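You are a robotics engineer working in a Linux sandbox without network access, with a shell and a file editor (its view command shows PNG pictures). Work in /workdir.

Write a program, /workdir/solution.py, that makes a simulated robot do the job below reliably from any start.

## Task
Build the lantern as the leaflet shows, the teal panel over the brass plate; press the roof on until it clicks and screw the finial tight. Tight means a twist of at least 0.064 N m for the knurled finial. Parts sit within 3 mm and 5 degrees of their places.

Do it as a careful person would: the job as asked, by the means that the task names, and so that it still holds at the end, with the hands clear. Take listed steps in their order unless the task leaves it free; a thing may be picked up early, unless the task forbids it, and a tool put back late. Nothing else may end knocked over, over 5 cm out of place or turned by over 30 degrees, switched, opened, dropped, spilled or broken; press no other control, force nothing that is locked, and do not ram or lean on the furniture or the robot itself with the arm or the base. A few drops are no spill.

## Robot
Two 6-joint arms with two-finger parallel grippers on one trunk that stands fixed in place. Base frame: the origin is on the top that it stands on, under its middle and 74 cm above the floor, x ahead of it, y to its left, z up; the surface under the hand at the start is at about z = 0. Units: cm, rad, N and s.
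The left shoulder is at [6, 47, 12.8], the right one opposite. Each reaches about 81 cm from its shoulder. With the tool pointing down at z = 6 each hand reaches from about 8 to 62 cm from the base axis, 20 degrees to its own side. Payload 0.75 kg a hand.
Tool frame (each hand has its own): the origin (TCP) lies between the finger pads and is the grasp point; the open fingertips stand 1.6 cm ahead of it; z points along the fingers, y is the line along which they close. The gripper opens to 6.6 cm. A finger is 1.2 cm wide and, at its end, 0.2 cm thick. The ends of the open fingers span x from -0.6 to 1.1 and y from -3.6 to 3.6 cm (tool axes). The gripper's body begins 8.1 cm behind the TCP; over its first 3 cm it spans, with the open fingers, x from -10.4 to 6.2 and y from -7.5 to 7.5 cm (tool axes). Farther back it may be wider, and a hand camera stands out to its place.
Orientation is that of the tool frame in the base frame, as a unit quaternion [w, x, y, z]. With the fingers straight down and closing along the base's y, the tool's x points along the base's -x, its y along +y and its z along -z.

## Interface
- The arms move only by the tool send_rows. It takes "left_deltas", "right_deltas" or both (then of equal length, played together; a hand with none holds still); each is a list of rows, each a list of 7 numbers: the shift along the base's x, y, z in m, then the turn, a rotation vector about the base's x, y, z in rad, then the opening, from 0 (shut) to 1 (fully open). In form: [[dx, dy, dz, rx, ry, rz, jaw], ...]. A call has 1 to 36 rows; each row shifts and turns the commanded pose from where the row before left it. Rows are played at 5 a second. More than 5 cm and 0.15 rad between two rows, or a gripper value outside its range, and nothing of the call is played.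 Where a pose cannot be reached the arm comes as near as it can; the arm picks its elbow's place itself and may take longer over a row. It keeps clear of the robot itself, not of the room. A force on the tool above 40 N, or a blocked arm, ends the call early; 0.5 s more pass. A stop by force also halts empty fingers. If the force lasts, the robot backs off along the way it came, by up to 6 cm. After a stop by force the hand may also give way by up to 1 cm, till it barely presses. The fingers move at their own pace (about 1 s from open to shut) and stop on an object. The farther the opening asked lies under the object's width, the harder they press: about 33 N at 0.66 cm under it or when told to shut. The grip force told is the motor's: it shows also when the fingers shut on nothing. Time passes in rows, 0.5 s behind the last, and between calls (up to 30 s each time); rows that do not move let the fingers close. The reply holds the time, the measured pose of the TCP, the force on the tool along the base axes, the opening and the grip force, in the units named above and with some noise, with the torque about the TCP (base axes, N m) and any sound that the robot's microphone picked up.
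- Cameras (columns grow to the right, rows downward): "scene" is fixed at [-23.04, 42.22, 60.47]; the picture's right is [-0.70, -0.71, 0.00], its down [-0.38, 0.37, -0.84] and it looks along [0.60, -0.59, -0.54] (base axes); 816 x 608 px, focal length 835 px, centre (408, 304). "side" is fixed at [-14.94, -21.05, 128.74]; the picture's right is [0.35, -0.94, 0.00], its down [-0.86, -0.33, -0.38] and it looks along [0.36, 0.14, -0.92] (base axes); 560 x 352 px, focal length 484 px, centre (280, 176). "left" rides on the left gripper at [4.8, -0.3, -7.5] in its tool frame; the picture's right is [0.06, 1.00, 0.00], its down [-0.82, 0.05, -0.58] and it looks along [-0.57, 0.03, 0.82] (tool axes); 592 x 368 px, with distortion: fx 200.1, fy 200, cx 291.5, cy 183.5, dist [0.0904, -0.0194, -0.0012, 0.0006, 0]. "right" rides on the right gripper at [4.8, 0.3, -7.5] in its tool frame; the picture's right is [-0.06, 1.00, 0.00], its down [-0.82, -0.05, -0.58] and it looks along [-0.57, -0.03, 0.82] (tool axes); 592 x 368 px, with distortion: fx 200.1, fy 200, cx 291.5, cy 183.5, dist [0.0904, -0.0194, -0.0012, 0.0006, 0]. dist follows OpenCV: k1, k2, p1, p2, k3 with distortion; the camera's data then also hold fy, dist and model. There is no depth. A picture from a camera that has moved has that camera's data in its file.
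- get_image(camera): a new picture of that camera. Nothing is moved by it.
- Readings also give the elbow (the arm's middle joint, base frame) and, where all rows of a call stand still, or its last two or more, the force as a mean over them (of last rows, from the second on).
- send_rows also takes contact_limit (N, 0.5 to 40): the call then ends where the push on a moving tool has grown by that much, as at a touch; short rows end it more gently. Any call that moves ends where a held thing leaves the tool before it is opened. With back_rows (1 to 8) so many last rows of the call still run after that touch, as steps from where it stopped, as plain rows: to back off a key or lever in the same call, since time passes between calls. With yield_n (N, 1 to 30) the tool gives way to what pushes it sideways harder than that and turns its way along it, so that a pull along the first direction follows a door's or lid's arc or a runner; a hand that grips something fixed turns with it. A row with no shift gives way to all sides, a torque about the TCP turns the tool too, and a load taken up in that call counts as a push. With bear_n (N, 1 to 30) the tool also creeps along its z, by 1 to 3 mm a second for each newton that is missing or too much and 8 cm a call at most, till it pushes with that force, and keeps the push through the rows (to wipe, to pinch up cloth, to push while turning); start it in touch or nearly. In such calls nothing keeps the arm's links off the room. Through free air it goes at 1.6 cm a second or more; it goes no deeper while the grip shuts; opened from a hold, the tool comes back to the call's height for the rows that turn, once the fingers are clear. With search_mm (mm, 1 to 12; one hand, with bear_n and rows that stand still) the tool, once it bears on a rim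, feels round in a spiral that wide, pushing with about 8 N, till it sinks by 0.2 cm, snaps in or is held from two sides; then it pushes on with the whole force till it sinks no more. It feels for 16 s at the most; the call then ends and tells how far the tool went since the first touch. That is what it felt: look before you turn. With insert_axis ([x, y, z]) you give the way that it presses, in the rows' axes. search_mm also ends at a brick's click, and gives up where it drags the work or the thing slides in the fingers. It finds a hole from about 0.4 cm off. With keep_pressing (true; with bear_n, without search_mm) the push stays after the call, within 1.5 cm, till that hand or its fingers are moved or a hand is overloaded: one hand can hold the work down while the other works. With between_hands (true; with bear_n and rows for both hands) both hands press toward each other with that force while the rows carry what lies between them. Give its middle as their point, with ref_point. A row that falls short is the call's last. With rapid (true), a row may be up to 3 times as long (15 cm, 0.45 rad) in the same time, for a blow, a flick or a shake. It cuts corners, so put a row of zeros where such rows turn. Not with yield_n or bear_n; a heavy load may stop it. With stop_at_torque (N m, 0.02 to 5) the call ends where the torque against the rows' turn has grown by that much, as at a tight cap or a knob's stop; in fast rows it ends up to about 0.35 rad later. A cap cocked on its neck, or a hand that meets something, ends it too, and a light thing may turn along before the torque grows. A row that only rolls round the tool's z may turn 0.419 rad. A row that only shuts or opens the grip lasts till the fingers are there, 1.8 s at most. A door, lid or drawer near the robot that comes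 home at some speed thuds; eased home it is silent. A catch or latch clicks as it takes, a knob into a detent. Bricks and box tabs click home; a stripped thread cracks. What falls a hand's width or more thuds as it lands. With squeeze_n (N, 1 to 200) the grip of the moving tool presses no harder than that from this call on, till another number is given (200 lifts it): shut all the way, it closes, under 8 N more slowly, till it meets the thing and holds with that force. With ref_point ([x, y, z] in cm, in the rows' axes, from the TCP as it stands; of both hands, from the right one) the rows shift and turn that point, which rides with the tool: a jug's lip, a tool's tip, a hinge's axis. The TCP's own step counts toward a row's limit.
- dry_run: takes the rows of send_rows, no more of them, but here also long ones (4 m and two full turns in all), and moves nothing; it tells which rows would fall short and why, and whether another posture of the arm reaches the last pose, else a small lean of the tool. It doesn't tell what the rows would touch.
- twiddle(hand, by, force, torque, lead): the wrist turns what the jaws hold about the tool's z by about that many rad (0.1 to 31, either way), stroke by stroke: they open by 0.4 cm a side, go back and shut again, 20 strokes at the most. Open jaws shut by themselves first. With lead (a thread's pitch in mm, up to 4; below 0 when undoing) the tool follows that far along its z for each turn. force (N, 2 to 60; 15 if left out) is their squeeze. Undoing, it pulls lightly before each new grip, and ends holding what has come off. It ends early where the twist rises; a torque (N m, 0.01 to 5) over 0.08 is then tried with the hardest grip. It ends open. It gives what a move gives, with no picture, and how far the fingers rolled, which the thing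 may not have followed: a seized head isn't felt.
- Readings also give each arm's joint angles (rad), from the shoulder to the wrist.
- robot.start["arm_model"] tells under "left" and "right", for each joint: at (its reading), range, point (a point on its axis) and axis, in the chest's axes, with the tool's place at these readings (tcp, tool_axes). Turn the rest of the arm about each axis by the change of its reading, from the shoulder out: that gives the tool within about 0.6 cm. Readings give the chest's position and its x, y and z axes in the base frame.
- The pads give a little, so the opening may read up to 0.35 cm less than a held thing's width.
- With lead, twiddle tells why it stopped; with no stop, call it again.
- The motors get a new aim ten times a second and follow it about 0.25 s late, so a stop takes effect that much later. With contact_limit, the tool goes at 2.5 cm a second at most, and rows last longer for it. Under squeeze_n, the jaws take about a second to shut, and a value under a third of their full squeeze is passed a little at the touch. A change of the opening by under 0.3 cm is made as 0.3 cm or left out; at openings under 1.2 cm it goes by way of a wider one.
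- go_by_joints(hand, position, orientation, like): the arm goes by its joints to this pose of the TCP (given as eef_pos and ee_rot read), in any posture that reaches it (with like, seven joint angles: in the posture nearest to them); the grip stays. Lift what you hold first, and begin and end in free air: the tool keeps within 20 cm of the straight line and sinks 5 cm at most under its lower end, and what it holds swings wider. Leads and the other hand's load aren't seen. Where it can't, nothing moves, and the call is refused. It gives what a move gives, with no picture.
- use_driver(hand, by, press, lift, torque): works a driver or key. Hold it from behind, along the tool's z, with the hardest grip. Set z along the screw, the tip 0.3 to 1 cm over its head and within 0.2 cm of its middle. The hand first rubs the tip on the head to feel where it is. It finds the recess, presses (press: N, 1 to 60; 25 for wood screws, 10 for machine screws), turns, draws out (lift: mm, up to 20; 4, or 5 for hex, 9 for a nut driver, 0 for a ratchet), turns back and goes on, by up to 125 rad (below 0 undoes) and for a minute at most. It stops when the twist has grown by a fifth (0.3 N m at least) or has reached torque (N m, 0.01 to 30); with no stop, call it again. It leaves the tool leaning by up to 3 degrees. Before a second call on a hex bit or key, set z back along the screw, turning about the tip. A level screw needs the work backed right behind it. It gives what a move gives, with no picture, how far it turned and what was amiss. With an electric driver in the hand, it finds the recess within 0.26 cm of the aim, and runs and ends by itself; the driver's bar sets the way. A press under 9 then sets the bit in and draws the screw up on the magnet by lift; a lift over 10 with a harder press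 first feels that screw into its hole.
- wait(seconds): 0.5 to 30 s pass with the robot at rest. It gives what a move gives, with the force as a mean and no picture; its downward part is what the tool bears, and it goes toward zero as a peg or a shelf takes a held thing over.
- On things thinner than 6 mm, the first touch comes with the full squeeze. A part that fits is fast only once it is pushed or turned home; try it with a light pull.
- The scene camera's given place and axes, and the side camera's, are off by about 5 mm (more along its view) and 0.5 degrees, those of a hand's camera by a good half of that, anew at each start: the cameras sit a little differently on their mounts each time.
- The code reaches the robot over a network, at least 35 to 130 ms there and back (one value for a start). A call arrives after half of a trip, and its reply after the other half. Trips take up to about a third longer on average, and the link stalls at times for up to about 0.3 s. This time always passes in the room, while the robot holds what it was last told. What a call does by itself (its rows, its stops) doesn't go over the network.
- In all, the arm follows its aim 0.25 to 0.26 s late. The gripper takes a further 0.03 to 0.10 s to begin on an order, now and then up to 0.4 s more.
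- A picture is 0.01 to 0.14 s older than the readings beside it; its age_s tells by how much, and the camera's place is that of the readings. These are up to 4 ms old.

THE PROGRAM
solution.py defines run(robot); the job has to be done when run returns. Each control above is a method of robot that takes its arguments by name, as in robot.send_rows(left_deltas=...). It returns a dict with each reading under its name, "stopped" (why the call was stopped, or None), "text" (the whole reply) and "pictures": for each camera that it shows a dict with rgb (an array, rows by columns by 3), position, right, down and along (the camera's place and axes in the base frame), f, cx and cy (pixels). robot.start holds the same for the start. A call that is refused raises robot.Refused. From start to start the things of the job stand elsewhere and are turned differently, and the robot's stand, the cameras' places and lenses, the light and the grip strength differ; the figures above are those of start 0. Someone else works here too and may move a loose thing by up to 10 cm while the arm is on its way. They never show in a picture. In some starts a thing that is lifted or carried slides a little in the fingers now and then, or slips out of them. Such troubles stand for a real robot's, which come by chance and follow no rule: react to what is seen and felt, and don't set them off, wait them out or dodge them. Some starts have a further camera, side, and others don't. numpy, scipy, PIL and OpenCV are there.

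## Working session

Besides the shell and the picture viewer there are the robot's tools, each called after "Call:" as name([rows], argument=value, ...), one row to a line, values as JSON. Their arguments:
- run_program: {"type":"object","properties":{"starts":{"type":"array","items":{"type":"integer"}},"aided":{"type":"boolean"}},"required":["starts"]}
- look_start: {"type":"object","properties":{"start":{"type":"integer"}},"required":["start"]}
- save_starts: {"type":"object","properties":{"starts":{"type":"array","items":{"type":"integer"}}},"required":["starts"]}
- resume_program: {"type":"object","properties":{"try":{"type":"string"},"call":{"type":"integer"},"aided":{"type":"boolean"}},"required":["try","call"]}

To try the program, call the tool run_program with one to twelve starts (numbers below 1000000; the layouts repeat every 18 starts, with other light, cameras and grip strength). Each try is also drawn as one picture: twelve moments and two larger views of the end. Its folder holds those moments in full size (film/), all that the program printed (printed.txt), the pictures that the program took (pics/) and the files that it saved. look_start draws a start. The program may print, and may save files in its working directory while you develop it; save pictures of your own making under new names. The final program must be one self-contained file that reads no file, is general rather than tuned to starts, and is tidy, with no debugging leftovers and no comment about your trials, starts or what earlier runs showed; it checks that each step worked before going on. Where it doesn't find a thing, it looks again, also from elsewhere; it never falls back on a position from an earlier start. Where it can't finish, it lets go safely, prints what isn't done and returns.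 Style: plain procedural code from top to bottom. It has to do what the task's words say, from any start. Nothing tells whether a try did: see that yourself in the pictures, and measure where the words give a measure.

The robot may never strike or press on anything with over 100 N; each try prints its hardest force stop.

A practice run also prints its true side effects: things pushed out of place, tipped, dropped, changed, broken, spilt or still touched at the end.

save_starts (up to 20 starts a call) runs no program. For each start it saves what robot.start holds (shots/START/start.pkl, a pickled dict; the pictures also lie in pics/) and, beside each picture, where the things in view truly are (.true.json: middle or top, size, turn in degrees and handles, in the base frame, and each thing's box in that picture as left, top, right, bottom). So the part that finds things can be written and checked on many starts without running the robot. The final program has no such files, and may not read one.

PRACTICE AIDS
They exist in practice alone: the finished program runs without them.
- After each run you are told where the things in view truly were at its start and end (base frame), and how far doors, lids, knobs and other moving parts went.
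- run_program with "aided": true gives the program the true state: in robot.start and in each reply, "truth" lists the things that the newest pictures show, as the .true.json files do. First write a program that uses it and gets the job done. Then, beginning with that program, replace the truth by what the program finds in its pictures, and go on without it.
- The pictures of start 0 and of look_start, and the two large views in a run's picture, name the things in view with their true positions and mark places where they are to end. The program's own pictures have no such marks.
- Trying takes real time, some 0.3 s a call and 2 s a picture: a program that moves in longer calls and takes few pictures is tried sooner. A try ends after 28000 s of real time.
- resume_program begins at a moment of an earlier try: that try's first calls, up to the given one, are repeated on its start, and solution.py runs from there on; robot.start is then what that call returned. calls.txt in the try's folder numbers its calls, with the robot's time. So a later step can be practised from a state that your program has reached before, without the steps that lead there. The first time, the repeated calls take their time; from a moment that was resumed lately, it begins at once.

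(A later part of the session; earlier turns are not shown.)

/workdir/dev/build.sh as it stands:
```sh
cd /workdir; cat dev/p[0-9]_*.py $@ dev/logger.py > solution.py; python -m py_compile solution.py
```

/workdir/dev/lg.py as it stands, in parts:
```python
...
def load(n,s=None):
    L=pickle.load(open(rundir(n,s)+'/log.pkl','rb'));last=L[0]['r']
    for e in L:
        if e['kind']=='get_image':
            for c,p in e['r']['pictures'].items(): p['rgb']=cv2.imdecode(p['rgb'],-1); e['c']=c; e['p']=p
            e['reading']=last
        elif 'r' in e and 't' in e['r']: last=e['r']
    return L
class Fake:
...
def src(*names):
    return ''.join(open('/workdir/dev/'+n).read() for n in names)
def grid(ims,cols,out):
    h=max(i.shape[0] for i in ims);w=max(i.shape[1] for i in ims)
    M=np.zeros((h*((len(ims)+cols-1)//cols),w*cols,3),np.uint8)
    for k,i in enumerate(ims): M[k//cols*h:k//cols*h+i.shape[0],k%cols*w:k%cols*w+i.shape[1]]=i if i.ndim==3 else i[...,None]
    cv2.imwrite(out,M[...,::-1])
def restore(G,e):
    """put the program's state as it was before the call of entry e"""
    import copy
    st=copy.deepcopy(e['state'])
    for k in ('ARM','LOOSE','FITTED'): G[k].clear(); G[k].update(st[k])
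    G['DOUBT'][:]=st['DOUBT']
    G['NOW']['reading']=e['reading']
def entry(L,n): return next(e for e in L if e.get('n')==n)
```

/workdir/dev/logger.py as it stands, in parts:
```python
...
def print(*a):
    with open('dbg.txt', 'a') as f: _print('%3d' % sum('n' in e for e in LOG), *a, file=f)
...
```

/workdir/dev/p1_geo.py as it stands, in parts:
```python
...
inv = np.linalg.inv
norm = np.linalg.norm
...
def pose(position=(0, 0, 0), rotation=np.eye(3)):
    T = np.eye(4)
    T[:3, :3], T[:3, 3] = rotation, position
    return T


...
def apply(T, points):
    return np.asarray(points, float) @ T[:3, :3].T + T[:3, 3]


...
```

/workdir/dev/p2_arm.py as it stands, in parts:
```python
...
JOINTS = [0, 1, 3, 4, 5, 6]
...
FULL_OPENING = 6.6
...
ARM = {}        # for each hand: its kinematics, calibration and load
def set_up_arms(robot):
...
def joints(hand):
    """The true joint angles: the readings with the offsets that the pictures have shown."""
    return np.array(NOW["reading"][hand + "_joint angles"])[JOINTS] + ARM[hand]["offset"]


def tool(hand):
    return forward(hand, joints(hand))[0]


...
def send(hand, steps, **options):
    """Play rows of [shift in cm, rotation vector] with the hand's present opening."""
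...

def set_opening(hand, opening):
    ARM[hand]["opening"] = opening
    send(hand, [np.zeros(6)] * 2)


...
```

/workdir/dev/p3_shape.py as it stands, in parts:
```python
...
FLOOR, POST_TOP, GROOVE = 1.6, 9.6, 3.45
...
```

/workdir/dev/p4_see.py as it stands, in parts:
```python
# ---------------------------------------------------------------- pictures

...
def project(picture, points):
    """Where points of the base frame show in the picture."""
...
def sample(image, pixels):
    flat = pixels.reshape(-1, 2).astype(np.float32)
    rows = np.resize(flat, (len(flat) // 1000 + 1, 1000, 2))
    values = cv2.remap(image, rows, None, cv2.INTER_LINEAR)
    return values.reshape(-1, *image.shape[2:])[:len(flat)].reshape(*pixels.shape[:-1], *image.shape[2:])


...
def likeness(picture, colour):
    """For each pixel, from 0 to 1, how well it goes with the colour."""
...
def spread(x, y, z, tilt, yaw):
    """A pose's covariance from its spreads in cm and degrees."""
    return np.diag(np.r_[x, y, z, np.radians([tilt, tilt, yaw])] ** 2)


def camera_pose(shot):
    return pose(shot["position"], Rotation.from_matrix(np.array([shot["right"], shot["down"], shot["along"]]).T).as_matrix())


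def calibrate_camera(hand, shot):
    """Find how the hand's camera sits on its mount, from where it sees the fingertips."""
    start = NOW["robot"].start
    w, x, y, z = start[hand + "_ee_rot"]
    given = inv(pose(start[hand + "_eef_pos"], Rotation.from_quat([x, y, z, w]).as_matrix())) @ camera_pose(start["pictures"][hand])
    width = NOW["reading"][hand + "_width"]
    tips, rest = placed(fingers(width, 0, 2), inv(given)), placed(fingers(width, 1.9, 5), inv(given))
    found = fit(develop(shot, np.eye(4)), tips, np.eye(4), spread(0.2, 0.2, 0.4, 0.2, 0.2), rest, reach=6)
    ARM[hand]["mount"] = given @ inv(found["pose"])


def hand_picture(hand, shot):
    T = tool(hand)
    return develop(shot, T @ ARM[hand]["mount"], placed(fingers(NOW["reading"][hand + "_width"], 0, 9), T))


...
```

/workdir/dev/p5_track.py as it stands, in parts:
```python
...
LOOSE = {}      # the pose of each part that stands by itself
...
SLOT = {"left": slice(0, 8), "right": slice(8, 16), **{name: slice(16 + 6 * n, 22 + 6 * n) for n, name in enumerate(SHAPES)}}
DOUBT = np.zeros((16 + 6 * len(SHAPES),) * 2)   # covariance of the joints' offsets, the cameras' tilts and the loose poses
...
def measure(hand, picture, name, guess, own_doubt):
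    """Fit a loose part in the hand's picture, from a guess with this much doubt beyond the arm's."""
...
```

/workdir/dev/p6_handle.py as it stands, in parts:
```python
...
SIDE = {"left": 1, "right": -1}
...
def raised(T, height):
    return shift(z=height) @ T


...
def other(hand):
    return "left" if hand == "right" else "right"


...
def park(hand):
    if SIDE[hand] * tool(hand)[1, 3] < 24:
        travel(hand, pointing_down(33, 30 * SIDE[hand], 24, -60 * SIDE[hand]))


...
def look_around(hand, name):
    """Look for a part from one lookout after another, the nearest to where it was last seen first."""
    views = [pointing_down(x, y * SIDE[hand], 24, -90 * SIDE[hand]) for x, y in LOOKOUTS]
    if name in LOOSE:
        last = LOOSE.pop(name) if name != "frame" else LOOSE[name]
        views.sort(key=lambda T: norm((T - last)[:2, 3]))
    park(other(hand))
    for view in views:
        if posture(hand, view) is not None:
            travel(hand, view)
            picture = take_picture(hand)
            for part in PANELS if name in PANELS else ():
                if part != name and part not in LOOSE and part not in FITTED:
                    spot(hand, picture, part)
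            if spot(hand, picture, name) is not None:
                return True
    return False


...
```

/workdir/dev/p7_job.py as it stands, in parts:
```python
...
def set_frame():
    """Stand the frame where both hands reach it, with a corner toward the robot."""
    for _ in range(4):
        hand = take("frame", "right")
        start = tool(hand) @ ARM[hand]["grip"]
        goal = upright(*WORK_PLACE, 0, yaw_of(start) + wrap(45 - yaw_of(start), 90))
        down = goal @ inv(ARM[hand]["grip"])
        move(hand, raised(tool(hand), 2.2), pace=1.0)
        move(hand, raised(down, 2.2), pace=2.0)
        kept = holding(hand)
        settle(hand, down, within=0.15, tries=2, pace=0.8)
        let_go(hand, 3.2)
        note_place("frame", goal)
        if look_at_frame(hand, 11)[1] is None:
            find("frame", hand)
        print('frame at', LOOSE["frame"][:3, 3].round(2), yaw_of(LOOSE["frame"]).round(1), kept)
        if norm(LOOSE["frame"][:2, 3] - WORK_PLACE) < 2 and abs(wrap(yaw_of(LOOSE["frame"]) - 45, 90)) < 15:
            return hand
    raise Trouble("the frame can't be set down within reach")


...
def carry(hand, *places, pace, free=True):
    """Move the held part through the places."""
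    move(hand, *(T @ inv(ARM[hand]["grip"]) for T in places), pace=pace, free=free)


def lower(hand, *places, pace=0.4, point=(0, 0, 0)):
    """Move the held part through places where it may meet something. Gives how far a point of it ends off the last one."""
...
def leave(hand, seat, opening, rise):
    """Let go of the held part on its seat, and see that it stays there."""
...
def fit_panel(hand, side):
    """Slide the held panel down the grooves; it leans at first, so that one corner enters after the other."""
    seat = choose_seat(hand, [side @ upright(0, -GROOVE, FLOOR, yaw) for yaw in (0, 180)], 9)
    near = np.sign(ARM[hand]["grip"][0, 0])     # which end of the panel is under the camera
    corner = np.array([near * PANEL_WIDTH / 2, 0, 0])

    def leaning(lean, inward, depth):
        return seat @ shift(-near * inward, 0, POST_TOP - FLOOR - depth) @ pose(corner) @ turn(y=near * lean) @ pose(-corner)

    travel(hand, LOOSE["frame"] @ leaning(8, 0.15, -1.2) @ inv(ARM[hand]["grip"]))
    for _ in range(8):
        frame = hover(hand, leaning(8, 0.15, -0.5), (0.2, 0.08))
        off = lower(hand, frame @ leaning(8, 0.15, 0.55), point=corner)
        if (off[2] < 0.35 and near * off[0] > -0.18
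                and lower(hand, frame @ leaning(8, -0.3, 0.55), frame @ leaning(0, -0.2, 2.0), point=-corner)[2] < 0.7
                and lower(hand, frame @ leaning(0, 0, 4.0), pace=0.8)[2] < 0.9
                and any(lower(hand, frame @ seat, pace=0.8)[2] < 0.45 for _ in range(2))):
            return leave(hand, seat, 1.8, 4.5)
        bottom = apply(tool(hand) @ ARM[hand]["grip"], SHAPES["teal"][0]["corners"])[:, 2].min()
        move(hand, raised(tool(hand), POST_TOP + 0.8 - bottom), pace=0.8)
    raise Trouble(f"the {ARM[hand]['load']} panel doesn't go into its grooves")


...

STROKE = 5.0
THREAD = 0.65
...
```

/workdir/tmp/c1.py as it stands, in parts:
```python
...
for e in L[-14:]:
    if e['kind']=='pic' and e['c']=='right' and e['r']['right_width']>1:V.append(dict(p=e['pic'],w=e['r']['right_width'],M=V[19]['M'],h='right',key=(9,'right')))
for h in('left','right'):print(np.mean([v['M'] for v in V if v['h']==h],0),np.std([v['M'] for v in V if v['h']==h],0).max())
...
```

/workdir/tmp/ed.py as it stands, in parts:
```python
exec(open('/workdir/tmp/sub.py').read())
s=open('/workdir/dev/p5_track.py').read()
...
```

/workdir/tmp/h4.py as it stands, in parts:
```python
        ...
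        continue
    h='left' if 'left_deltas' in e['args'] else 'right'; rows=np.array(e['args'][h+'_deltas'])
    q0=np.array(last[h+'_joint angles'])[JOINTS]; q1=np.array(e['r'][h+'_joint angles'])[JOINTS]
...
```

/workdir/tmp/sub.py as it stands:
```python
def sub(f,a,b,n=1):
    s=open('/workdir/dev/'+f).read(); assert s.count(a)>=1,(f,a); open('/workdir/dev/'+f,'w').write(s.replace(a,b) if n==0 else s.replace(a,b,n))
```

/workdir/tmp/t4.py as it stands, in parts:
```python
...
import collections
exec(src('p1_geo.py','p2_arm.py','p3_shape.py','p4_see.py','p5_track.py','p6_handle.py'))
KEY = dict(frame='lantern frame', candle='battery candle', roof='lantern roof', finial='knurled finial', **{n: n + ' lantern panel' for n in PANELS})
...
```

```bash
cd /workdir
python - <<'E'
exec(open('tmp/sub.py').read())
sub('p2_arm.py','''def set_opening(hand, opening):
    ARM[hand]["opening"] = opening
    send(hand, [np.zeros(6)] * 2)''','''def set_opening(hand, opening, squeeze=200):
    ARM[hand]["opening"] = opening
    send(hand, [np.zeros(6)] * 2, squeeze_n=squeeze)''')
s=open('dev/p7_job.py').read()
a=s.index('        if (off[2] < 0.35 and near');b=s.index('        bottom = apply(tool')
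s=s[:a]+'''        if off[2] < 0.35 and near * off[0] > -0.18:
            set_opening(hand, 0, LIGHT_GRIP)
            carry(hand, *(frame @ leaning(*way) for way in ((7, -0.25, 0.65), (0, -0.35, 0.9), (-2, -0.25, 2))), pace=0.4, free=False)
            set_opening(hand, 0)
            if lower(hand, frame @ leaning(-2, -0.25, 4), pace=0.6)[2] < 0.9:
                set_opening(hand, 0, LIGHT_GRIP)
                lower(hand, frame @ leaning(-1, -0.12, POST_TOP - FLOOR + 0.15), pace=0.8)
                return leave(hand, seat, 1.8, 4.5)
'''+s[b:]
s=s.replace('STROKE = 5.0','LIGHT_GRIP = 2.0\nSTROKE = 5.0').replace('''    for _ in range(4):
        carry(hand, frame @ raised(seat, 0.9)''','''    for _ in range(8):
        carry(hand, frame @ raised(seat, 0.9)''')
open('dev/p7_job.py','w').write(s)
sub('p6_handle.py','''        views.sort(key=lambda T: norm((T - last)[:2, 3]))
''','''        views.sort(key=lambda T: norm((T - last)[:2, 3]))
    elif name == "frame":
        views.sort(key=lambda T: abs(T[1, 3]))
''')
sub('p6_handle.py','''    park(other(hand))
    for view in views:''','''    park(other(hand))
    if not ARM[hand]["load"]:
        ARM[hand]["opening"] = FULL_OPENING
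    for view in views:''')
E
sh dev/build.sh
```

```text
(no output)
```

Call:
run_program(starts=[11,12,13,14,15,16], aided=true)

```text
start 11: the program ran to its end; ended at 532 s after 333 calls; force stops 0; side effects: none; picture: runs/029_start11/film.png
truly, at the start (base frame, cm): lantern frame middle [34.3, -5.1, 4.8], turned 171.0 degrees; teal lantern panel middle [38.0, 20.4, 4.5], turned -90.0 degrees; pink lantern panel middle [27.7, 20.5, 4.5], turned -90.0 degrees; brown lantern panel middle [42.7, 20.3, 4.5], turned -90.0 degrees; gold lantern panel middle [32.7, 20.4, 4.5], turned -90.0 degrees; battery candle middle [27.1, -24.9, 3.9], turned -84.0 degrees; lantern roof middle [37.8, -30.9, 3.2], turned -84.0 degrees; knurled finial middle [27.5, -33.9, 2.1], turned -84.0 degrees; panel tray middle [35.4, 20.4, 0.9], turned -90.0 degrees; lantern tray middle [33.2, -30.3, 0.6], turned -84.0 degrees; fretwork lantern leaflet middle [60.7, -4.4, 13.3], turned -90.0 degrees
truly, at the end (base frame, cm): lantern frame middle [16.4, 0.8, 4.8], turned 115.0 degrees; teal lantern panel middle [19.5, 2.2, 5.6], turned -65.0 degrees; pink lantern panel middle [14.8, 3.9, 5.6], turned 25.0 degrees; brown lantern panel middle [13.2, -0.7, 5.6], turned -65.0 degrees; gold lantern panel middle [17.8, -2.3, 5.6], turned 25.0 degrees; battery candle middle [16.3, 0.7, 5.0], turned -62.0 degrees; lantern roof middle [16.3, 0.8, 11.6], turned -65.0 degrees; knurled finial middle [16.3, 0.8, 14.9], turned 119.0 degrees; lantern tray middle [33.2, -30.3, 0.6], turned -84.0 degrees; panel tray middle [35.4, 20.4, 0.9], turned -90.0 degrees; pink t-shirt middle [31.5, 50.7, 2.2], its own corners (two of the hem, then the upper outer ends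) [[33.8, 45.7, 0.3], [30.9, 51.1, 0.2], [37.7, 54.0, 0.1], [20.0, 46.3, 0.2]], the middle of its top edge [28.0, 55.2, 0.2], 22% lying open; fretwork lantern leaflet middle [60.7, -4.4, 13.3], turned -90.0 degrees
real 358 s, cpu 34 s

start 12: the program ran to its end; ended at 425 s after 291 calls; force stops 0; side effects: none; picture: runs/029_start12/film.png
truly, at the start (base frame, cm): lantern frame middle [27.4, -4.4, 4.8], turned 71.0 degrees; teal lantern panel middle [36.5, 24.6, 4.5], turned -88.0 degrees; pink lantern panel middle [26.3, 24.3, 4.5], turned -88.0 degrees; brown lantern panel middle [41.2, 24.7, 4.5], turned -88.0 degrees; gold lantern panel middle [31.2, 24.4, 4.5], turned -88.0 degrees; battery candle middle [27.3, -23.4, 3.9], turned -90.0 degrees; lantern roof middle [37.3, -30.3, 3.2], turned -90.0 degrees; knurled finial middle [26.8, -32.4, 2.1], turned -90.0 degrees; panel tray middle [33.9, 24.5, 0.9], turned -88.0 degrees; lantern tray middle [32.8, -29.3, 0.6], turned -90.0 degrees; fretwork lantern leaflet middle [59.7, -0.1, 13.3], turned -89.0 degrees; pink t-shirt middle [31.5, 50.7, 2.2], its own corners (two of the hem, then the upper outer ends) [[33.8, 45.6, 0.3], [30.9, 51.1, 0.2], [37.7, 53.9, 0.1], [20.0, 46.3, 0.2]], the middle of its top edge [28.0, 55.2, 0.2], 22% lying open
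truly, at the end (base frame, cm): lantern frame middle [16.4, -0.3, 4.8], turned 45.0 degrees; teal lantern panel middle [18.8, -2.7, 5.6], turned 45.0 degrees; pink lantern panel middle [18.8, 2.2, 5.6], turned -45.0 degrees; brown lantern panel middle [14.0, 2.2, 5.6], turned 45.0 degrees; gold lantern panel middle [13.9, -2.7, 5.6], turned -45.0 degrees; battery candle middle [16.4, -0.2, 5.0], turned -43.0 degrees; lantern roof middle [16.4, -0.2, 11.6], turned -45.0 degrees; knurled finial middle [26.8, -32.4, 2.1], turned -90.0 degrees; lantern tray middle [32.8, -29.3, 0.6], turned -90.0 degrees; panel tray middle [33.9, 24.5, 0.9], turned -88.0 degrees; pink t-shirt middle [31.5, 50.7, 2.2], its own corners (two of the hem, then the upper outer ends) [[33.8, 45.6, 0.3], [30.9, 51.1, 0.2], [37.7, 53.9, 0.1], [20.0, 46.3, 0.2]], the middle of its top edge [28.0, 55.2, 0.2], 22% lying open; fretwork lantern leaflet middle [59.7, -0.1, 13.3], turned -89.0 degrees
Trouble("the finial can't be gripped")
real 289 s, cpu 37 s

start 13: the program ran to its end; ended at 468 s after 314 calls; force stops 0; side effects: none; picture: runs/029_start13/film.png
truly, at the start (base frame, cm): lantern frame middle [27.1, 4.7, 4.8], turned 167.0 degrees; teal lantern panel middle [36.6, 26.3, 4.5], turned -82.0 degrees; pink lantern panel middle [26.4, 24.9, 4.5], turned -82.0 degrees; brown lantern panel middle [41.2, 27.0, 4.5], turned -82.0 degrees; gold lantern panel middle [31.3, 25.6, 4.5], turned -82.0 degrees; battery candle middle [27.9, -14.6, 3.9], turned -87.0 degrees; lantern roof middle [38.2, -21.1, 3.2], turned -87.0 degrees; knurled finial middle [27.8, -23.6, 2.1], turned -87.0 degrees; lantern tray middle [33.7, -20.3, 0.6], turned -87.0 degrees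; panel tray middle [33.9, 26.0, 0.9], turned -82.0 degrees; fretwork lantern leaflet middle [60.9, 3.5, 13.3], turned -88.0 degrees
truly, at the end (base frame, cm): lantern frame middle [16.3, -0.3, 4.8], turned 123.0 degrees; teal lantern panel middle [19.1, 1.5, 5.6], turned -57.0 degrees; pink lantern panel middle [14.3, 2.5, 5.6], turned 33.0 degrees; brown lantern panel middle [13.3, -2.2, 5.6], turned -57.0 degrees; gold lantern panel middle [18.1, -3.2, 5.6], turned 33.0 degrees; battery candle middle [16.2, -0.3, 5.0], turned -57.0 degrees; lantern roof middle [16.2, -0.3, 11.6], turned -57.0 degrees; knurled finial middle [16.2, -0.3, 14.9], turned 105.0 degrees; panel tray middle [33.9, 26.0, 0.9], turned -82.0 degrees; lantern tray middle [33.7, -20.3, 0.6], turned -87.0 degrees; pink t-shirt middle [31.5, 60.7, 2.2], its own corners (two of the hem, then the upper outer ends) [[33.8, 55.6, 0.3], [30.9, 61.1, 0.2], [37.7, 63.9, 0.1], [20.0, 56.3, 0.2]], the middle of its top edge [28.0, 65.2, 0.2], 22% lying open; fretwork lantern leaflet middle [60.9, 3.5, 13.3], turned -88.0 degrees
real 335 s, cpu 31 s

start 14: the program ran to its end; ended at 514 s after 346 calls; force stops 0; side effects: none; picture: runs/029_start14/film.png
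truly, at the start (base frame, cm): lantern frame middle [32.9, -5.5, 4.8], turned -173.0 degrees; teal lantern panel middle [37.0, 15.7, 4.5], turned -94.0 degrees; pink lantern panel middle [26.8, 16.4, 4.5], turned -94.0 degrees; brown lantern panel middle [41.7, 15.4, 4.5], turned -94.0 degrees; gold lantern panel middle [31.8, 16.0, 4.5], turned -94.0 degrees; battery candle middle [26.1, -26.8, 3.9], turned -79.0 degrees; lantern roof middle [37.2, -31.8, 3.2], turned -79.0 degrees; knurled finial middle [27.3, -35.7, 2.1], turned -79.0 degrees; panel tray middle [34.4, 15.9, 0.9], turned -94.0 degrees; lantern tray middle [32.6, -31.6, 0.6], turned -79.0 degrees; fretwork lantern leaflet middle [61.4, -4.0, 13.3], turned -90.0 degrees
truly, at the end (base frame, cm): lantern frame middle [16.5, 0.9, 4.8], turned -153.0 degrees; teal lantern panel middle [15.1, 3.9, 5.6], turned 27.0 degrees; pink lantern panel middle [13.5, -0.7, 5.6], turned -63.0 degrees; brown lantern panel middle [18.1, -2.2, 5.6], turned 27.0 degrees; gold lantern panel middle [19.6, 2.4, 5.6], turned -64.0 degrees; battery candle middle [16.5, 0.9, 5.0], turned -54.0 degrees; lantern roof middle [16.5, 0.8, 11.6], turned -63.0 degrees; knurled finial middle [16.5, 0.8, 14.9], turned 123.0 degrees; lantern tray middle [32.6, -31.6, 0.6], turned -79.0 degrees; panel tray middle [34.1, 15.9, 0.9], turned -94.0 degrees; pink t-shirt middle [31.5, 50.7, 2.2], its own corners (two of the hem, then the upper outer ends) [[33.8, 45.6, 0.3], [30.9, 51.1, 0.2], [37.7, 53.9, 0.1], [20.0, 46.3, 0.2]], the middle of its top edge [28.0, 55.2, 0.2], 22% lying open; fretwork lantern leaflet middle [61.4, -4.0, 13.3], turned -90.0 degrees
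real 355 s, cpu 36 s

start 15: the program ran to its end; ended at 528 s after 331 calls; force stops 0; side effects: none; picture: runs/029_start15/film.png
truly, at the start (base frame, cm): lantern frame middle [26.7, 2.4, 4.8], turned 145.0 degrees; teal lantern panel middle [37.2, 23.9, 4.5], turned -91.0 degrees; pink lantern panel middle [26.9, 24.1, 4.5], turned -91.0 degrees; brown lantern panel middle [41.9, 23.9, 4.5], turned -91.0 degrees; gold lantern panel middle [31.9, 24.0, 4.5], turned -91.0 degrees; battery candle middle [27.1, -13.0, 3.9], turned -90.0 degrees; lantern roof middle [37.1, -20.0, 3.2], turned -90.0 degrees; knurled finial middle [26.6, -22.0, 2.1], turned -90.0 degrees; lantern tray middle [32.6, -19.0, 0.6], turned -90.0 degrees; fretwork lantern leaflet middle [59.5, 2.5, 13.3], turned -92.0 degrees; panel tray middle [34.5, 24.0, 0.9], turned -91.0 degrees
truly, at the end (base frame, cm): lantern frame middle [15.9, 0.1, 4.8], turned 136.0 degrees; teal lantern panel middle [18.2, 2.5, 5.6], turned -44.0 degrees; pink lantern panel middle [13.4, 2.5, 5.6], turned 46.0 degrees; brown lantern panel middle [13.4, -2.4, 5.6], turned -44.0 degrees; gold lantern panel middle [18.3, -2.3, 5.6], turned 46.0 degrees; battery candle middle [15.9, 0.1, 5.0], turned -42.0 degrees; lantern roof middle [15.9, 0.1, 11.6], turned -44.0 degrees; knurled finial middle [15.9, 0.1, 14.9], turned -127.0 degrees; panel tray middle [34.5, 24.0, 0.9], turned -91.0 degrees; lantern tray middle [32.6, -19.0, 0.6], turned -90.0 degrees; pink t-shirt middle [31.5, 60.7, 2.2], its own corners (two of the hem, then the upper outer ends) [[33.8, 55.6, 0.3], [30.9, 61.1, 0.2], [37.7, 63.9, 0.1], [20.0, 56.3, 0.2]], the middle of its top edge [28.0, 65.2, 0.2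], 22% lying open; fretwork lantern leaflet middle [59.5, 2.5, 13.3], turned -92.0 degrees
real 361 s, cpu 34 s

start 16: the program ran to its end; ended at 300 s after 210 calls; force stops 0; side effects: lan brown is still touched; picture: runs/029_start16/film.png
truly, at the start (base frame, cm): lantern frame middle [30.1, -1.8, 4.8], turned -4.0 degrees; teal lantern panel middle [38.0, 21.5, 4.5], turned -90.0 degrees; pink lantern panel middle [27.7, 21.5, 4.5], turned -90.0 degrees; brown lantern panel middle [42.7, 21.4, 4.5], turned -90.0 degrees; gold lantern panel middle [32.7, 21.5, 4.5], turned -90.0 degrees; battery candle middle [26.7, -23.4, 3.9], turned -91.0 degrees; lantern roof middle [36.6, -30.6, 3.2], turned -91.0 degrees; knurled finial middle [26.1, -32.4, 2.1], turned -91.0 degrees; panel tray middle [35.4, 21.5, 0.9], turned -90.0 degrees; lantern tray middle [32.1, -29.5, 0.6], turned -91.0 degrees; fretwork lantern leaflet middle [60.4, -4.5, 13.3], turned -90.0 degrees; pink t-shirt middle [31.5, 50.7, 2.2], its own corners (two of the hem, then the upper outer ends) [[33.8, 45.7, 0.3], [30.9, 51.1, 0.2], [37.7, 54.0, 0.1], [20.0, 46.3, 0.2]], the middle of its top edge [28.0, 55.2, 0.2], 22% lying open
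truly, at the end (base frame, cm): lantern frame middle [16.2, 0.0, 4.8], turned -42.0 degrees; teal lantern panel middle [13.8, -2.5, 5.6], turned -42.0 degrees; pink lantern panel middle [18.8, -2.3, 5.6], turned 48.0 degrees; brown lantern panel middle [18.9, 2.3, 15.1], turned -44.0 degrees; gold lantern panel middle [32.7, 21.5, 4.5], turned -90.0 degrees; battery candle middle [16.2, 0.1, 5.0], turned -50.0 degrees; lantern roof middle [36.6, -30.6, 3.2], turned -91.0 degrees; knurled finial middle [26.1, -32.4, 2.1], turned -91.0 degrees; lantern tray middle [32.1, -29.5, 0.6], turned -91.0 degrees; panel tray middle [35.4, 21.5, 0.9], turned -90.0 degrees; fretwork lantern leaflet middle [60.4, -4.5, 13.3], turned -90.0 degrees
Trouble("the brown panel doesn't go into its grooves")
real 234 s, cpu 27 s
```

```bash
cd /workdir; sed 's/F\[.*//' runs/029_start16/dbg.txt | sed -n '/brown attempt/,/Traceback/p' | cut -c1-120 | head -24; echo; sed -n '/left roof/,/Traceback/p' runs/029_start12/dbg.txt | cut -c1-120; grep -h " left " runs/029*/dbg.txt | grep -v stroke | sed 's/F\[.*//' | awk '{printf "%s; ", $0} NR%2==0{print ""}' | tr -s ' ' | cut -c1-200
```

```text
104 brown attempt 0 off [-0.    0.   -0.08] width 0.18
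117   hover 5 True [-0.01 -0.01  0.05] grip [0.41 0.05 6.69] T(-0.49 3.53) z10.2 y0 t8 
119   lower [-0.03 -0.06  0.05] T(-0.49 3.53) z9.2 y0 t8 
124   lower [-0.3  -0.04  2.19] T(-0.16 3.40) z8.1 y-3 t18 
134   hover 4 True [-0.06  0.02 -0.06] grip [-1.75  0.05  5.78] T(-1.09 3.36) z10.9 y-1 t4 
136   lower [-0.07  0.06 -0.09] T(-1.02 3.29) z9.8 y0 t4 
141   lower [-0.49 -0.06  1.25] T(0.12 3.53) z7.0 y0 t35 
151   hover 4 True [-0.14  0.02  0.01] grip [-0.2   0.03  5.98] T(-0.80 3.49) z10.5 y0 t7 
153   lower [1.35 0.11 0.57] T(-0.94 3.36) z9.7 y0 t8 
161   hover 3 True [0.07 0.03 0.14] grip [1.23 0.06 5.89] T(-0.66 3.49) z10.5 y0 t7 
163   lower [-0.38 -0.05 -0.03] T(-0.52 3.48) z9.3 y0 t7 
167   hover 1 True [-0.04 -0.06  0.08] grip [0.83 0.09 5.78] T(-0.52 3.48) z10.6 y0 t2 
169   lower [-0.07  0.02  0.08] T(-0.52 3.48) z9.6 y0 t3 
174   lower [-1.11 -0.1   1.71] T(0.83 3.51) z6.9 y0 t32 
178   hover 1 True [-0.08 -0.02 -0.07] grip [0.64 0.07 6.41] T(-0.72 3.56) z10.7 y0 t26 
180   lower [ 0.08  0.03 -0.04] T(-0.94 3.50) z9.8 y0 t26 
185   lower [-0.45  0.23  1.11] T(0.39 3.31) z7.2 y-2 t42 
189   hover 1 True [-0.01 -0.06  0.07] grip [0.71 0.06 6.24] T(-0.66 3.58) z10.7 y-1 t33 
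191   lower [0.28 0.07 0.23] T(-0.81 3.44) z9.7 y-1 t33 
196   lower [-0.53  0.06  1.11] T(0.39 3.45) z6.8 y-1 t44 
202   hover 2 False [ 0.03 -0.05  0.08] grip [1.37 0.06 5.74] T(-0.60 3.50) z10.4 y-1 t30 
204   lower [0.2  0.02 0.27] T(-0.53 3.43) z9.3 y-1 t30 
209   lower [-0.64 -0.    1.23] T(0.61 3.51) z6.6 y-1 t45 
Traceback (most recent call last):

251   left roof [-0.  0.  0.] [1.   0.83] T(0.07 0.07) z9.0 y0 t0 F[16.4, -0.3] 45 t0
Traceback (most recent call last):
104 left pink [-0. -0.01 -0.02] [1. 0.33] T(3.39 0.06) z1.6 y1 t0 ; 133 left brown [ 0. -0.03 -0.02] [1. 0.33] T(0.08 3.54) z1.6 y0 t0 ; 
170 left gold [ 0. -0.01 -0.01] [1. 0.34] T(-3.47 0.01) z1.6 y0 t0 ; 201 left roof [-0.03 -0. 0.13] [0.98 0.84] T(0.07 0.07) z9.0 y0 t0 ; 
 46 left candle [0. 0.01 0.09] [0.87 1. ] T(0.00 0.00) z1.6 y1 t0 ; 120 left teal [ 0. 0. -0.] [1. 0.32] T(0.01 -3.47) z1.6 y0 t0 ; 
158 left pink [ 0. -0.05 -0.01] [1. 0.32] T(3.40 0.08) z1.6 y0 t0 ; 185 left brown [ 0. -0.03 0. ] [1. 0.33] T(0.06 3.53) z1.6 y0 t0 ; 
220 left gold [ 0. -0. 0.01] [1. 0.32] T(-3.46 0.13) z1.6 y0 t0 ; 251 left roof [-0. 0. 0.] [1. 0.83] T(0.07 0.07) z9.0 y0 t0 ; 
 40 left candle [0. 0.04 0.04] [0.87 1. ] T(0.07 0.07) z1.6 y0 t0 ; 87 left teal [ 0. -0.08 -0. ] [1. 0.32] T(-0.14 -3.39) z1.6 y0 t0 ; 
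118 left pink [ 0. -0.02 -0.03] [1. 0.32] T(3.39 0.00) z1.6 y0 t0 ; 150 left brown [-0. -0.03 0. ] [1. 0.32] T(-0.00 3.54) z1.6 y0 t0 ; 
184 left gold [ 0. 0.01 -0.01] [1. 0.32] T(-3.54 0.14) z1.6 y0 t0 ; 207 left roof [-0.02 0.01 0.12] [0.99 0.84] T(-0.07 0.07) z9.0 y0 t0 ; 
 52 left candle [0. 0.02 0.02] [0.84 1. ] T(0.00 -0.00) z1.6 y9 t0 ; 89 left teal [ 0. -0.01 -0.02] [1. 0.31] T(0.00 -3.39) z1.6 y0 t0 ; 
122 left pink [ 0. -0.03 -0. ] [1. 0.32] T(3.46 0.07) z1.6 y0 t0 ; 151 left brown [-0. -0.02 0.01] [1. 0.37] T(0.00 3.39) z1.6 y0 t0 ; 
179 left gold [-0. -0.06 0. ] [1. 0.33] T(-3.47 0.05) z1.6 y-1 t0 ; 210 left roof [-0.02 0. 0.11] [1. 0.84] T(-0.07 0.07) z9.0 y0 t0 ; 
 40 left candle [0.03 0.04 0.14] [0.81 1. ] T(-0.00 -0.00) z1.6 y1 t0 ; 72 left teal [ 0. 0.02 -0.01] [1. 0.32] T(-0.15 -3.33) z1.6 y0 t0 ; 
103 left pink [ 0. 0.03 -0. ] [1. 0.37] T(3.39 0.06) z1.6 y0 t0 ; 132 left brown [ 0. -0.02 0.02] [1. 0.38] T(0.01 3.47) z1.6 y0 t0 ; 
171 left gold [ 0. -0. -0.01] [1. 0.32] T(-3.40 0.08) z1.6 y0 t0 ; 208 left roof [0.01 0.03 0.15] [0.99 0.8 ] T(0.07 0.07) z9.0 y0 t0 ; 
 37 left candle [0. 0.03 0.01] [0.79 1. ] T(-0.07 0.07) z1.6 y-6 t0 ; 66 left teal [-0. -0.05 0.01] [1. 0.32] T(0.07 -3.32) z1.6 y0 t0 ; 
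 95 left pink [-0. 0. 0.] [0.93 0.32] T(3.46 0.13) z1.6 y0 t0 ; 
```

```bash
cd /workdir && cat > tmp/t7.py <<'E'
import sys; sys.path.insert(0,'/workdir/dev')
from lg import *
exec(src('p1_geo.py','p2_arm.py','p3_shape.py','p4_see.py','p5_track.py','p6_handle.py'))
L=load(int(sys.argv[1]),sys.argv[2]); set_up_arms(Fake(L[0]['r']))
for n in range(int(sys.argv[3]),int(sys.argv[4])):
    e=entry(L,n)
    if e['kind']!='send_rows': continue
    restore(globals(),dict(e,reading=e['r'])); h='left'
    if not ARM[h]['load']: continue
    T=inv(LOOSE['frame'])@tool(h)@ARM[h]['grip']; r=e['r']
    t=[t for t in r.get('truth',[]) if ARM[h]['load'] in t['name'] or 'frame' in t['name']]
    print(n,e['where'][-4:-1],apply(T,[(2.95,0,0),(-2.95,0,0)]).ravel(),'F',r[h+'_contact_force'],r[h+'_width'],r[h+'_grasp_force'],[(x['centre'],x['yaw'],x['tilt']) for x in t])
E
python tmp/t7.py 29 16 116 126; python tmp/t7.py 29 16 58 66; python - <<'E'
import sys; sys.path.insert(0,'/workdir/dev')
from lg import *
L=load(29,12)
print([(e['n'],e['where'][-4:-2][-1]) for e in L if e['kind']=='get_image' and e['n']>251])
L2=load(29,16)
ims=[entry(L2,n)['p']['rgb'][:230,170:430] for n in (117,119,124)]+[e['p']['rgb'][:230,170:430] for e in L if e['kind']=='get_image' and e['n']>251][:5]
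grid([cv2.resize(i,None,fx=1.5,fy=1.5,interpolation=cv2.INTER_CUBIC) for i in ims],4,'tmp/a.png')
E
```

```text
116 ['hover', 'carry', 'move'] [ 3.36  2.78 10.17  3.35 -3.06 11.02] F [0.2, 2.5, -2.1] 0.18 33.1 [([16.2, -0.3, 4.8], -46.0, 0), ([18.4, 2.5, 14.5], -46.0, 8)]
118 ['lower', 'carry', 'move'] [ 3.45  2.8   9.13  3.45 -3.04  9.94] F [-1.1, 5.4, -4.3] 0.18 32.9 [([16.2, -0.3, 4.8], -46.0, 0), ([18.4, 2.5, 13.5], -46.0, 8)]
120 ['build_in', 'fit_panel', 'set_opening'] [ 3.46  2.67  9.11  3.46 -3.16  9.98] F [1.0, -3.2, 1.1] 0.27 4.5 [([16.2, -0.3, 4.8], -46.0, 0), ([18.4, 2.5, 13.5], -46.0, 8)]
121 ['fit_panel', 'carry', 'move'] [ 3.42  3.31  8.02  3.41 -2.59  7.82] F [-1.5, 2.5, 0.7] 0.29 3.3 [([16.4, -0.3, 5.0], -44.0, 3), ([18.4, 2.5, 12.9], -46.0, 14)]
122 ['build_in', 'fit_panel', 'set_opening'] [ 3.42  3.31  8.02  3.41 -2.59  7.82] F [-1.9, 3.5, 0.2] 0.18 33.1 [([16.4, -0.3, 5.0], -44.0, 2), ([18.4, 2.5, 12.9], -46.0, 14)]
123 ['lower', 'carry', 'move'] [ 3.42  2.81  7.69  3.41 -3.09  7.69] F [-0.2, -0.2, 17.5] 0.19 32.9 [([16.5, -0.4, 5.1], -43.0, 5), ([18.7, 2.2, 12.7], -46.0, 18)]
125 ['build_in', 'fit_panel', 'move'] [ 3.4   2.88 10.24  3.39 -3.02 10.21] F [-0.9, 0.9, -2.1] 0.18 33.0 [([16.2, -0.1, 4.8], -43.0, 0), ([18.7, 2.3, 15.3], -46.0, 18)]
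58 ['build_in', 'fit_panel', 'set_opening'] [-3.45  3.14  7.7  -3.49 -2.76  7.52] F [-2.1, 10.6, -4.9] 0.18 33.5 [([16.1, -0.2, 4.8], -46.0, 0), ([13.8, -2.5, 11.5], -46.0, 1)]
59 ['lower', 'carry', 'move'] [-3.44  3.22  5.47 -3.46 -2.68  5.25] F [-1.6, 3.5, -2.5] 0.18 32.6 [([16.1, -0.2, 4.8], -45.0, 0), ([13.7, -2.5, 9.3], -45.0, 1)]
61 ['build_in', 'fit_panel', 'set_opening'] [-3.47  3.13  5.55 -3.49 -2.77  5.36] F [-1.3, 5.3, -3.6] 0.27 4.8 [([16.1, -0.2, 4.8], -45.0, 0), ([13.8, -2.6, 9.3], -45.0, 1)]
62 ['lower', 'carry', 'move'] [-3.41  2.99  1.32 -3.4  -2.91  1.21] F [0.9, -6.9, 2.3] 0.29 2.8 [([16.1, -0.2, 4.8], -45.0, 0), ([13.8, -2.6, 5.6], -45.0, 0)]
[(253, 'find'), (255, 'find'), (257, 'find'), (259, 'find'), (261, 'take'), (263, 'take'), (265, 'take'), (267, 'find'), (269, 'take'), (271, 'take'), (273, 'take'), (275, 'take'), (277, 'find'), (279, 'take'), (281, 'take'), (283, 'take'), (285, 'find'), (287, 'take'), (289, 'take'), (291, 'take')]
```

View /workdir/tmp/a.png

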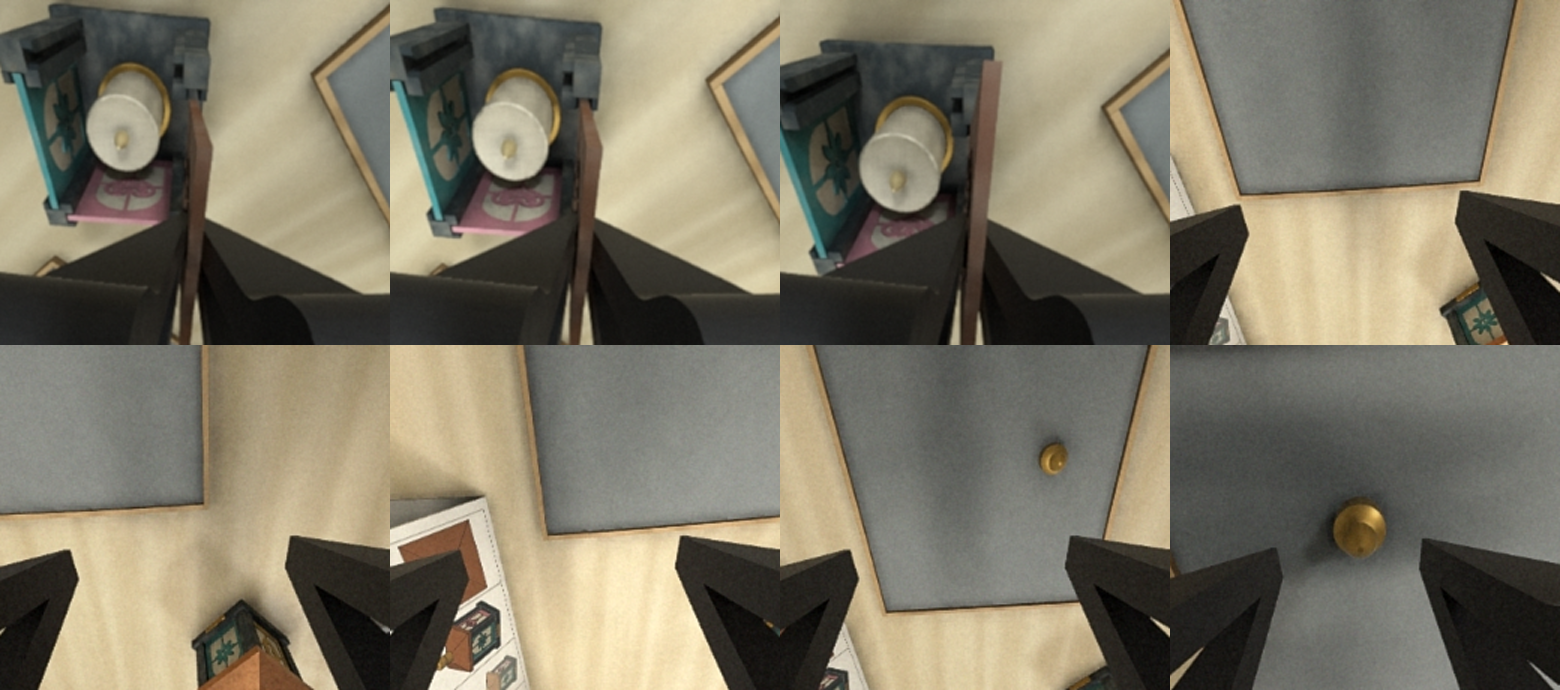

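```bash
cd /workdir && cat > tmp/t8.py <<'E'
import sys; sys.path.insert(0,'/workdir/dev')
from lg import *
exec(src('p1_geo.py','p2_arm.py','p3_shape.py','p4_see.py','p5_track.py','p6_handle.py'))
D={};Q=[]
for s in (11,12,13,14,15,16):
    L=load(29,s); set_up_arms(Fake(L[0]['r'])); last=L[0]['r']
    for e in L[1:]:
        if e['kind']=='send_rows':
            h='left' if 'left_deltas' in e['args'] else 'right'
            if e['where'][-2]=='set_opening':
                k=(e['where'][-3],e['args']['squeeze_n']); D.setdefault(k,[]).append(norm(np.subtract(e['r'][h+'_eef_pos'],last[h+'_eef_pos'])))
                if k==('fit_panel',2.0): Q.append((np.subtract(e['r'][h+'_joint angles'],last[h+'_joint angles'])[JOINTS]*1000))
            last=e['r']
        elif e['kind']=='get_image':
            h=e['c']; w,x,y,z=last[h+'_ee_rot']; T=pose(last[h+'_eef_pos'],Rotation.from_quat([x,y,z,w]).as_matrix())
            D.setdefault('pic',[]).append(norm(apply(T,[4.8,-.3*SIDE[h],-7.5])-e['p']['position']))
for k,v in D.items(): print(k,len(v),np.percentile(v,[10,50,80,95,100]))
print(np.abs(Q).mean(0),np.abs(Q).max(0))
L=load(29,12)
for n in (261,263,265,269,271,273,275):
    e=entry(L,n); restore(globals(),e); P=hand_picture('right',e['p']); f=measure('right',P,'finial',LOOSE['finial'],DOUBT[SLOT['finial'],SLOT['finial']]+spread(.25,.25,0,0,1.5))
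    print(n,tool('right')[:3,3],LOOSE['finial'][:3,3],f['pose'][:3,3],round(f['share'],2),round(f['shown'],2))
print([(e['n'],e['where'][-4:-1],e['r']['right_eef_pos'],e['r']['right_width']) for e in L if e.get('n',0) in (264,266,274,276)])
E
python tmp/t8.py
```

```text
pic 646 [0.08 0.14 0.16 0.2  0.24]
('take', 200) 44 [0.01 0.02 0.04 0.06 0.07]
('let_go', 200) 43 [0.01 0.04 0.11 0.15 0.27]
('fit_panel', 2.0) 50 [0.   0.02 0.05 0.11 0.27]
('fit_panel', 200) 28 [0.01 0.03 0.05 0.1  0.16]
('regrip_finial', 200) 66 [0.01 0.05 0.17 0.31 0.41]
[0.08 0.16 0.66 0.8  1.46 0.34] [ 2.  2. 11.  4.  7.  5.]
261 [ 26.88 -32.87   7.19] [ 27.1  -32.57   0.6 ] [ 27.1  -32.53   0.53] 0.63 1.0
263 [ 27.29 -32.37   5.9 ] [ 27.09 -32.54   0.59] [ 27.33 -32.5    0.63] 0.58 1.0
265 [ 27.52 -32.49   6.05] [ 27.16 -32.52   0.6 ] [ 27.19 -32.56   0.48] 0.55 1.0
269 [ 27.18 -32.55   7.17] [ 27.07 -32.54   0.6 ] [ 27.11 -32.5    0.54] 0.66 1.0
271 [ 27.13 -32.59   5.94] [ 27.09 -32.51   0.6 ] [ 27.21 -32.5    0.49] 0.44 1.0
273 [ 27.29 -32.37   6.97] [ 27.09 -32.51   0.6 ] [ 27.07 -32.53   0.51] 0.66 1.0
275 [ 27.13 -32.63   6.  ] [ 27.09 -32.52   0.59] [ 27.16 -32.49   0.5 ] 0.49 1.0
[(264, ['take', 'line_up', 'move'], [27.24, -32.41, 6.16], 4.38), (266, ['look_around', 'travel', 'move'], [34.52, -32.95, 24.22], 6.59), (274, ['take', 'line_up', 'move'], [26.87, -32.6, 6.07], 4.38), (276, ['look_around', 'travel', 'move'], [34.6, -33.03, 24.2], 6.59)]
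```

```bash
cd /workdir && cat > tmp/t9.py <<'E'
import sys; sys.path.insert(0,'/workdir/dev')
from lg import *
exec(src('p1_geo.py','p2_arm.py','p3_shape.py','p4_see.py','p5_track.py','p6_handle.py'))
D=[];ims=[]
for s in (11,12,13,14,15):
    L=load(29,s); set_up_arms(Fake(L[0]['r'])); last=st=L[0]['r']
    def tl(r,h):
        w,x,y,z=r[h+'_ee_rot']; return pose(r[h+'_eef_pos'],Rotation.from_quat([x,y,z,w]).as_matrix())
    G={h:inv(tl(st,h))@camera_pose(st['pictures'][h]) for h in ARM}
    for e in L[1:]:
        if e['kind']=='send_rows': last=e['r']
        elif e['kind']=='get_image':
            h=e['c']; D.append(norm((camera_pose(e['p'])@inv(G[h])-tl(last,h))[:3,3]))
    E=[e for e in L if e['kind']=='get_image' and 'line_up' in e['where'] and 'roof' in e['state']['FITTED']]
    e=E[min(len(E)-1,4)]; restore(globals(),e); P=hand_picture('right',e['p']); f=measure('right',P,'finial',LOOSE['finial'],DOUBT[SLOT['finial'],SLOT['finial']]+spread(.25,.25,0,0,1.5))
    c=project(P,apply(f['pose'],[0,0,1.2])); k=5; M=np.float32([[k,0,140-c[0]*k],[0,k,140-c[1]*k]])
    im=cv2.warpAffine(e['p']['rgb'],M,(280,280),flags=cv2.INTER_CUBIC)
    for p,tr_ in zip(project(P,f['dev'][0]),f['dev'][6]): cv2.circle(im,tuple(int(v) for v in (p-c)*k+140),1,(0,255,0) if tr_>.55 else (255,0,0),-1)
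    ims.append(np.vstack([im,np.repeat(cv2.warpAffine((likeness(P,'brass')*255).astype(np.uint8),M,(280,280))[...,None],3,2)]))
    pts=project(P,f['dev'][0]-0.15*f['dev'][1]); print(s,len(E),round(f['share'],2),np.percentile(sample(P['tones'],pts),[10,50,90],axis=0).T.ravel())
print(np.percentile(D,[10,50,80,95,99,100]))
grid(ims,5,'tmp/a.png')
E
python tmp/t9.py
```

```text
11 2 0.69 [ 0.13  0.18  0.21 -0.61 -0.47 -0.36  4.07  4.46  4.87]
12 13 0.44 [ 0.06  0.17  0.2  -0.61 -0.47 -0.16  4.25  4.4   4.8 ]
13 2 0.62 [ 0.1   0.16  0.2  -0.6  -0.48 -0.22  4.21  4.38  4.77]
14 2 0.7 [ 0.12  0.17  0.2  -0.61 -0.44 -0.34  4.    4.43  4.81]
15 5 0.64 [ 0.1   0.18  0.21 -0.64 -0.54 -0.22  4.36  4.5   4.96]
[0.04 0.1  0.18 0.22 0.24 0.32]
```

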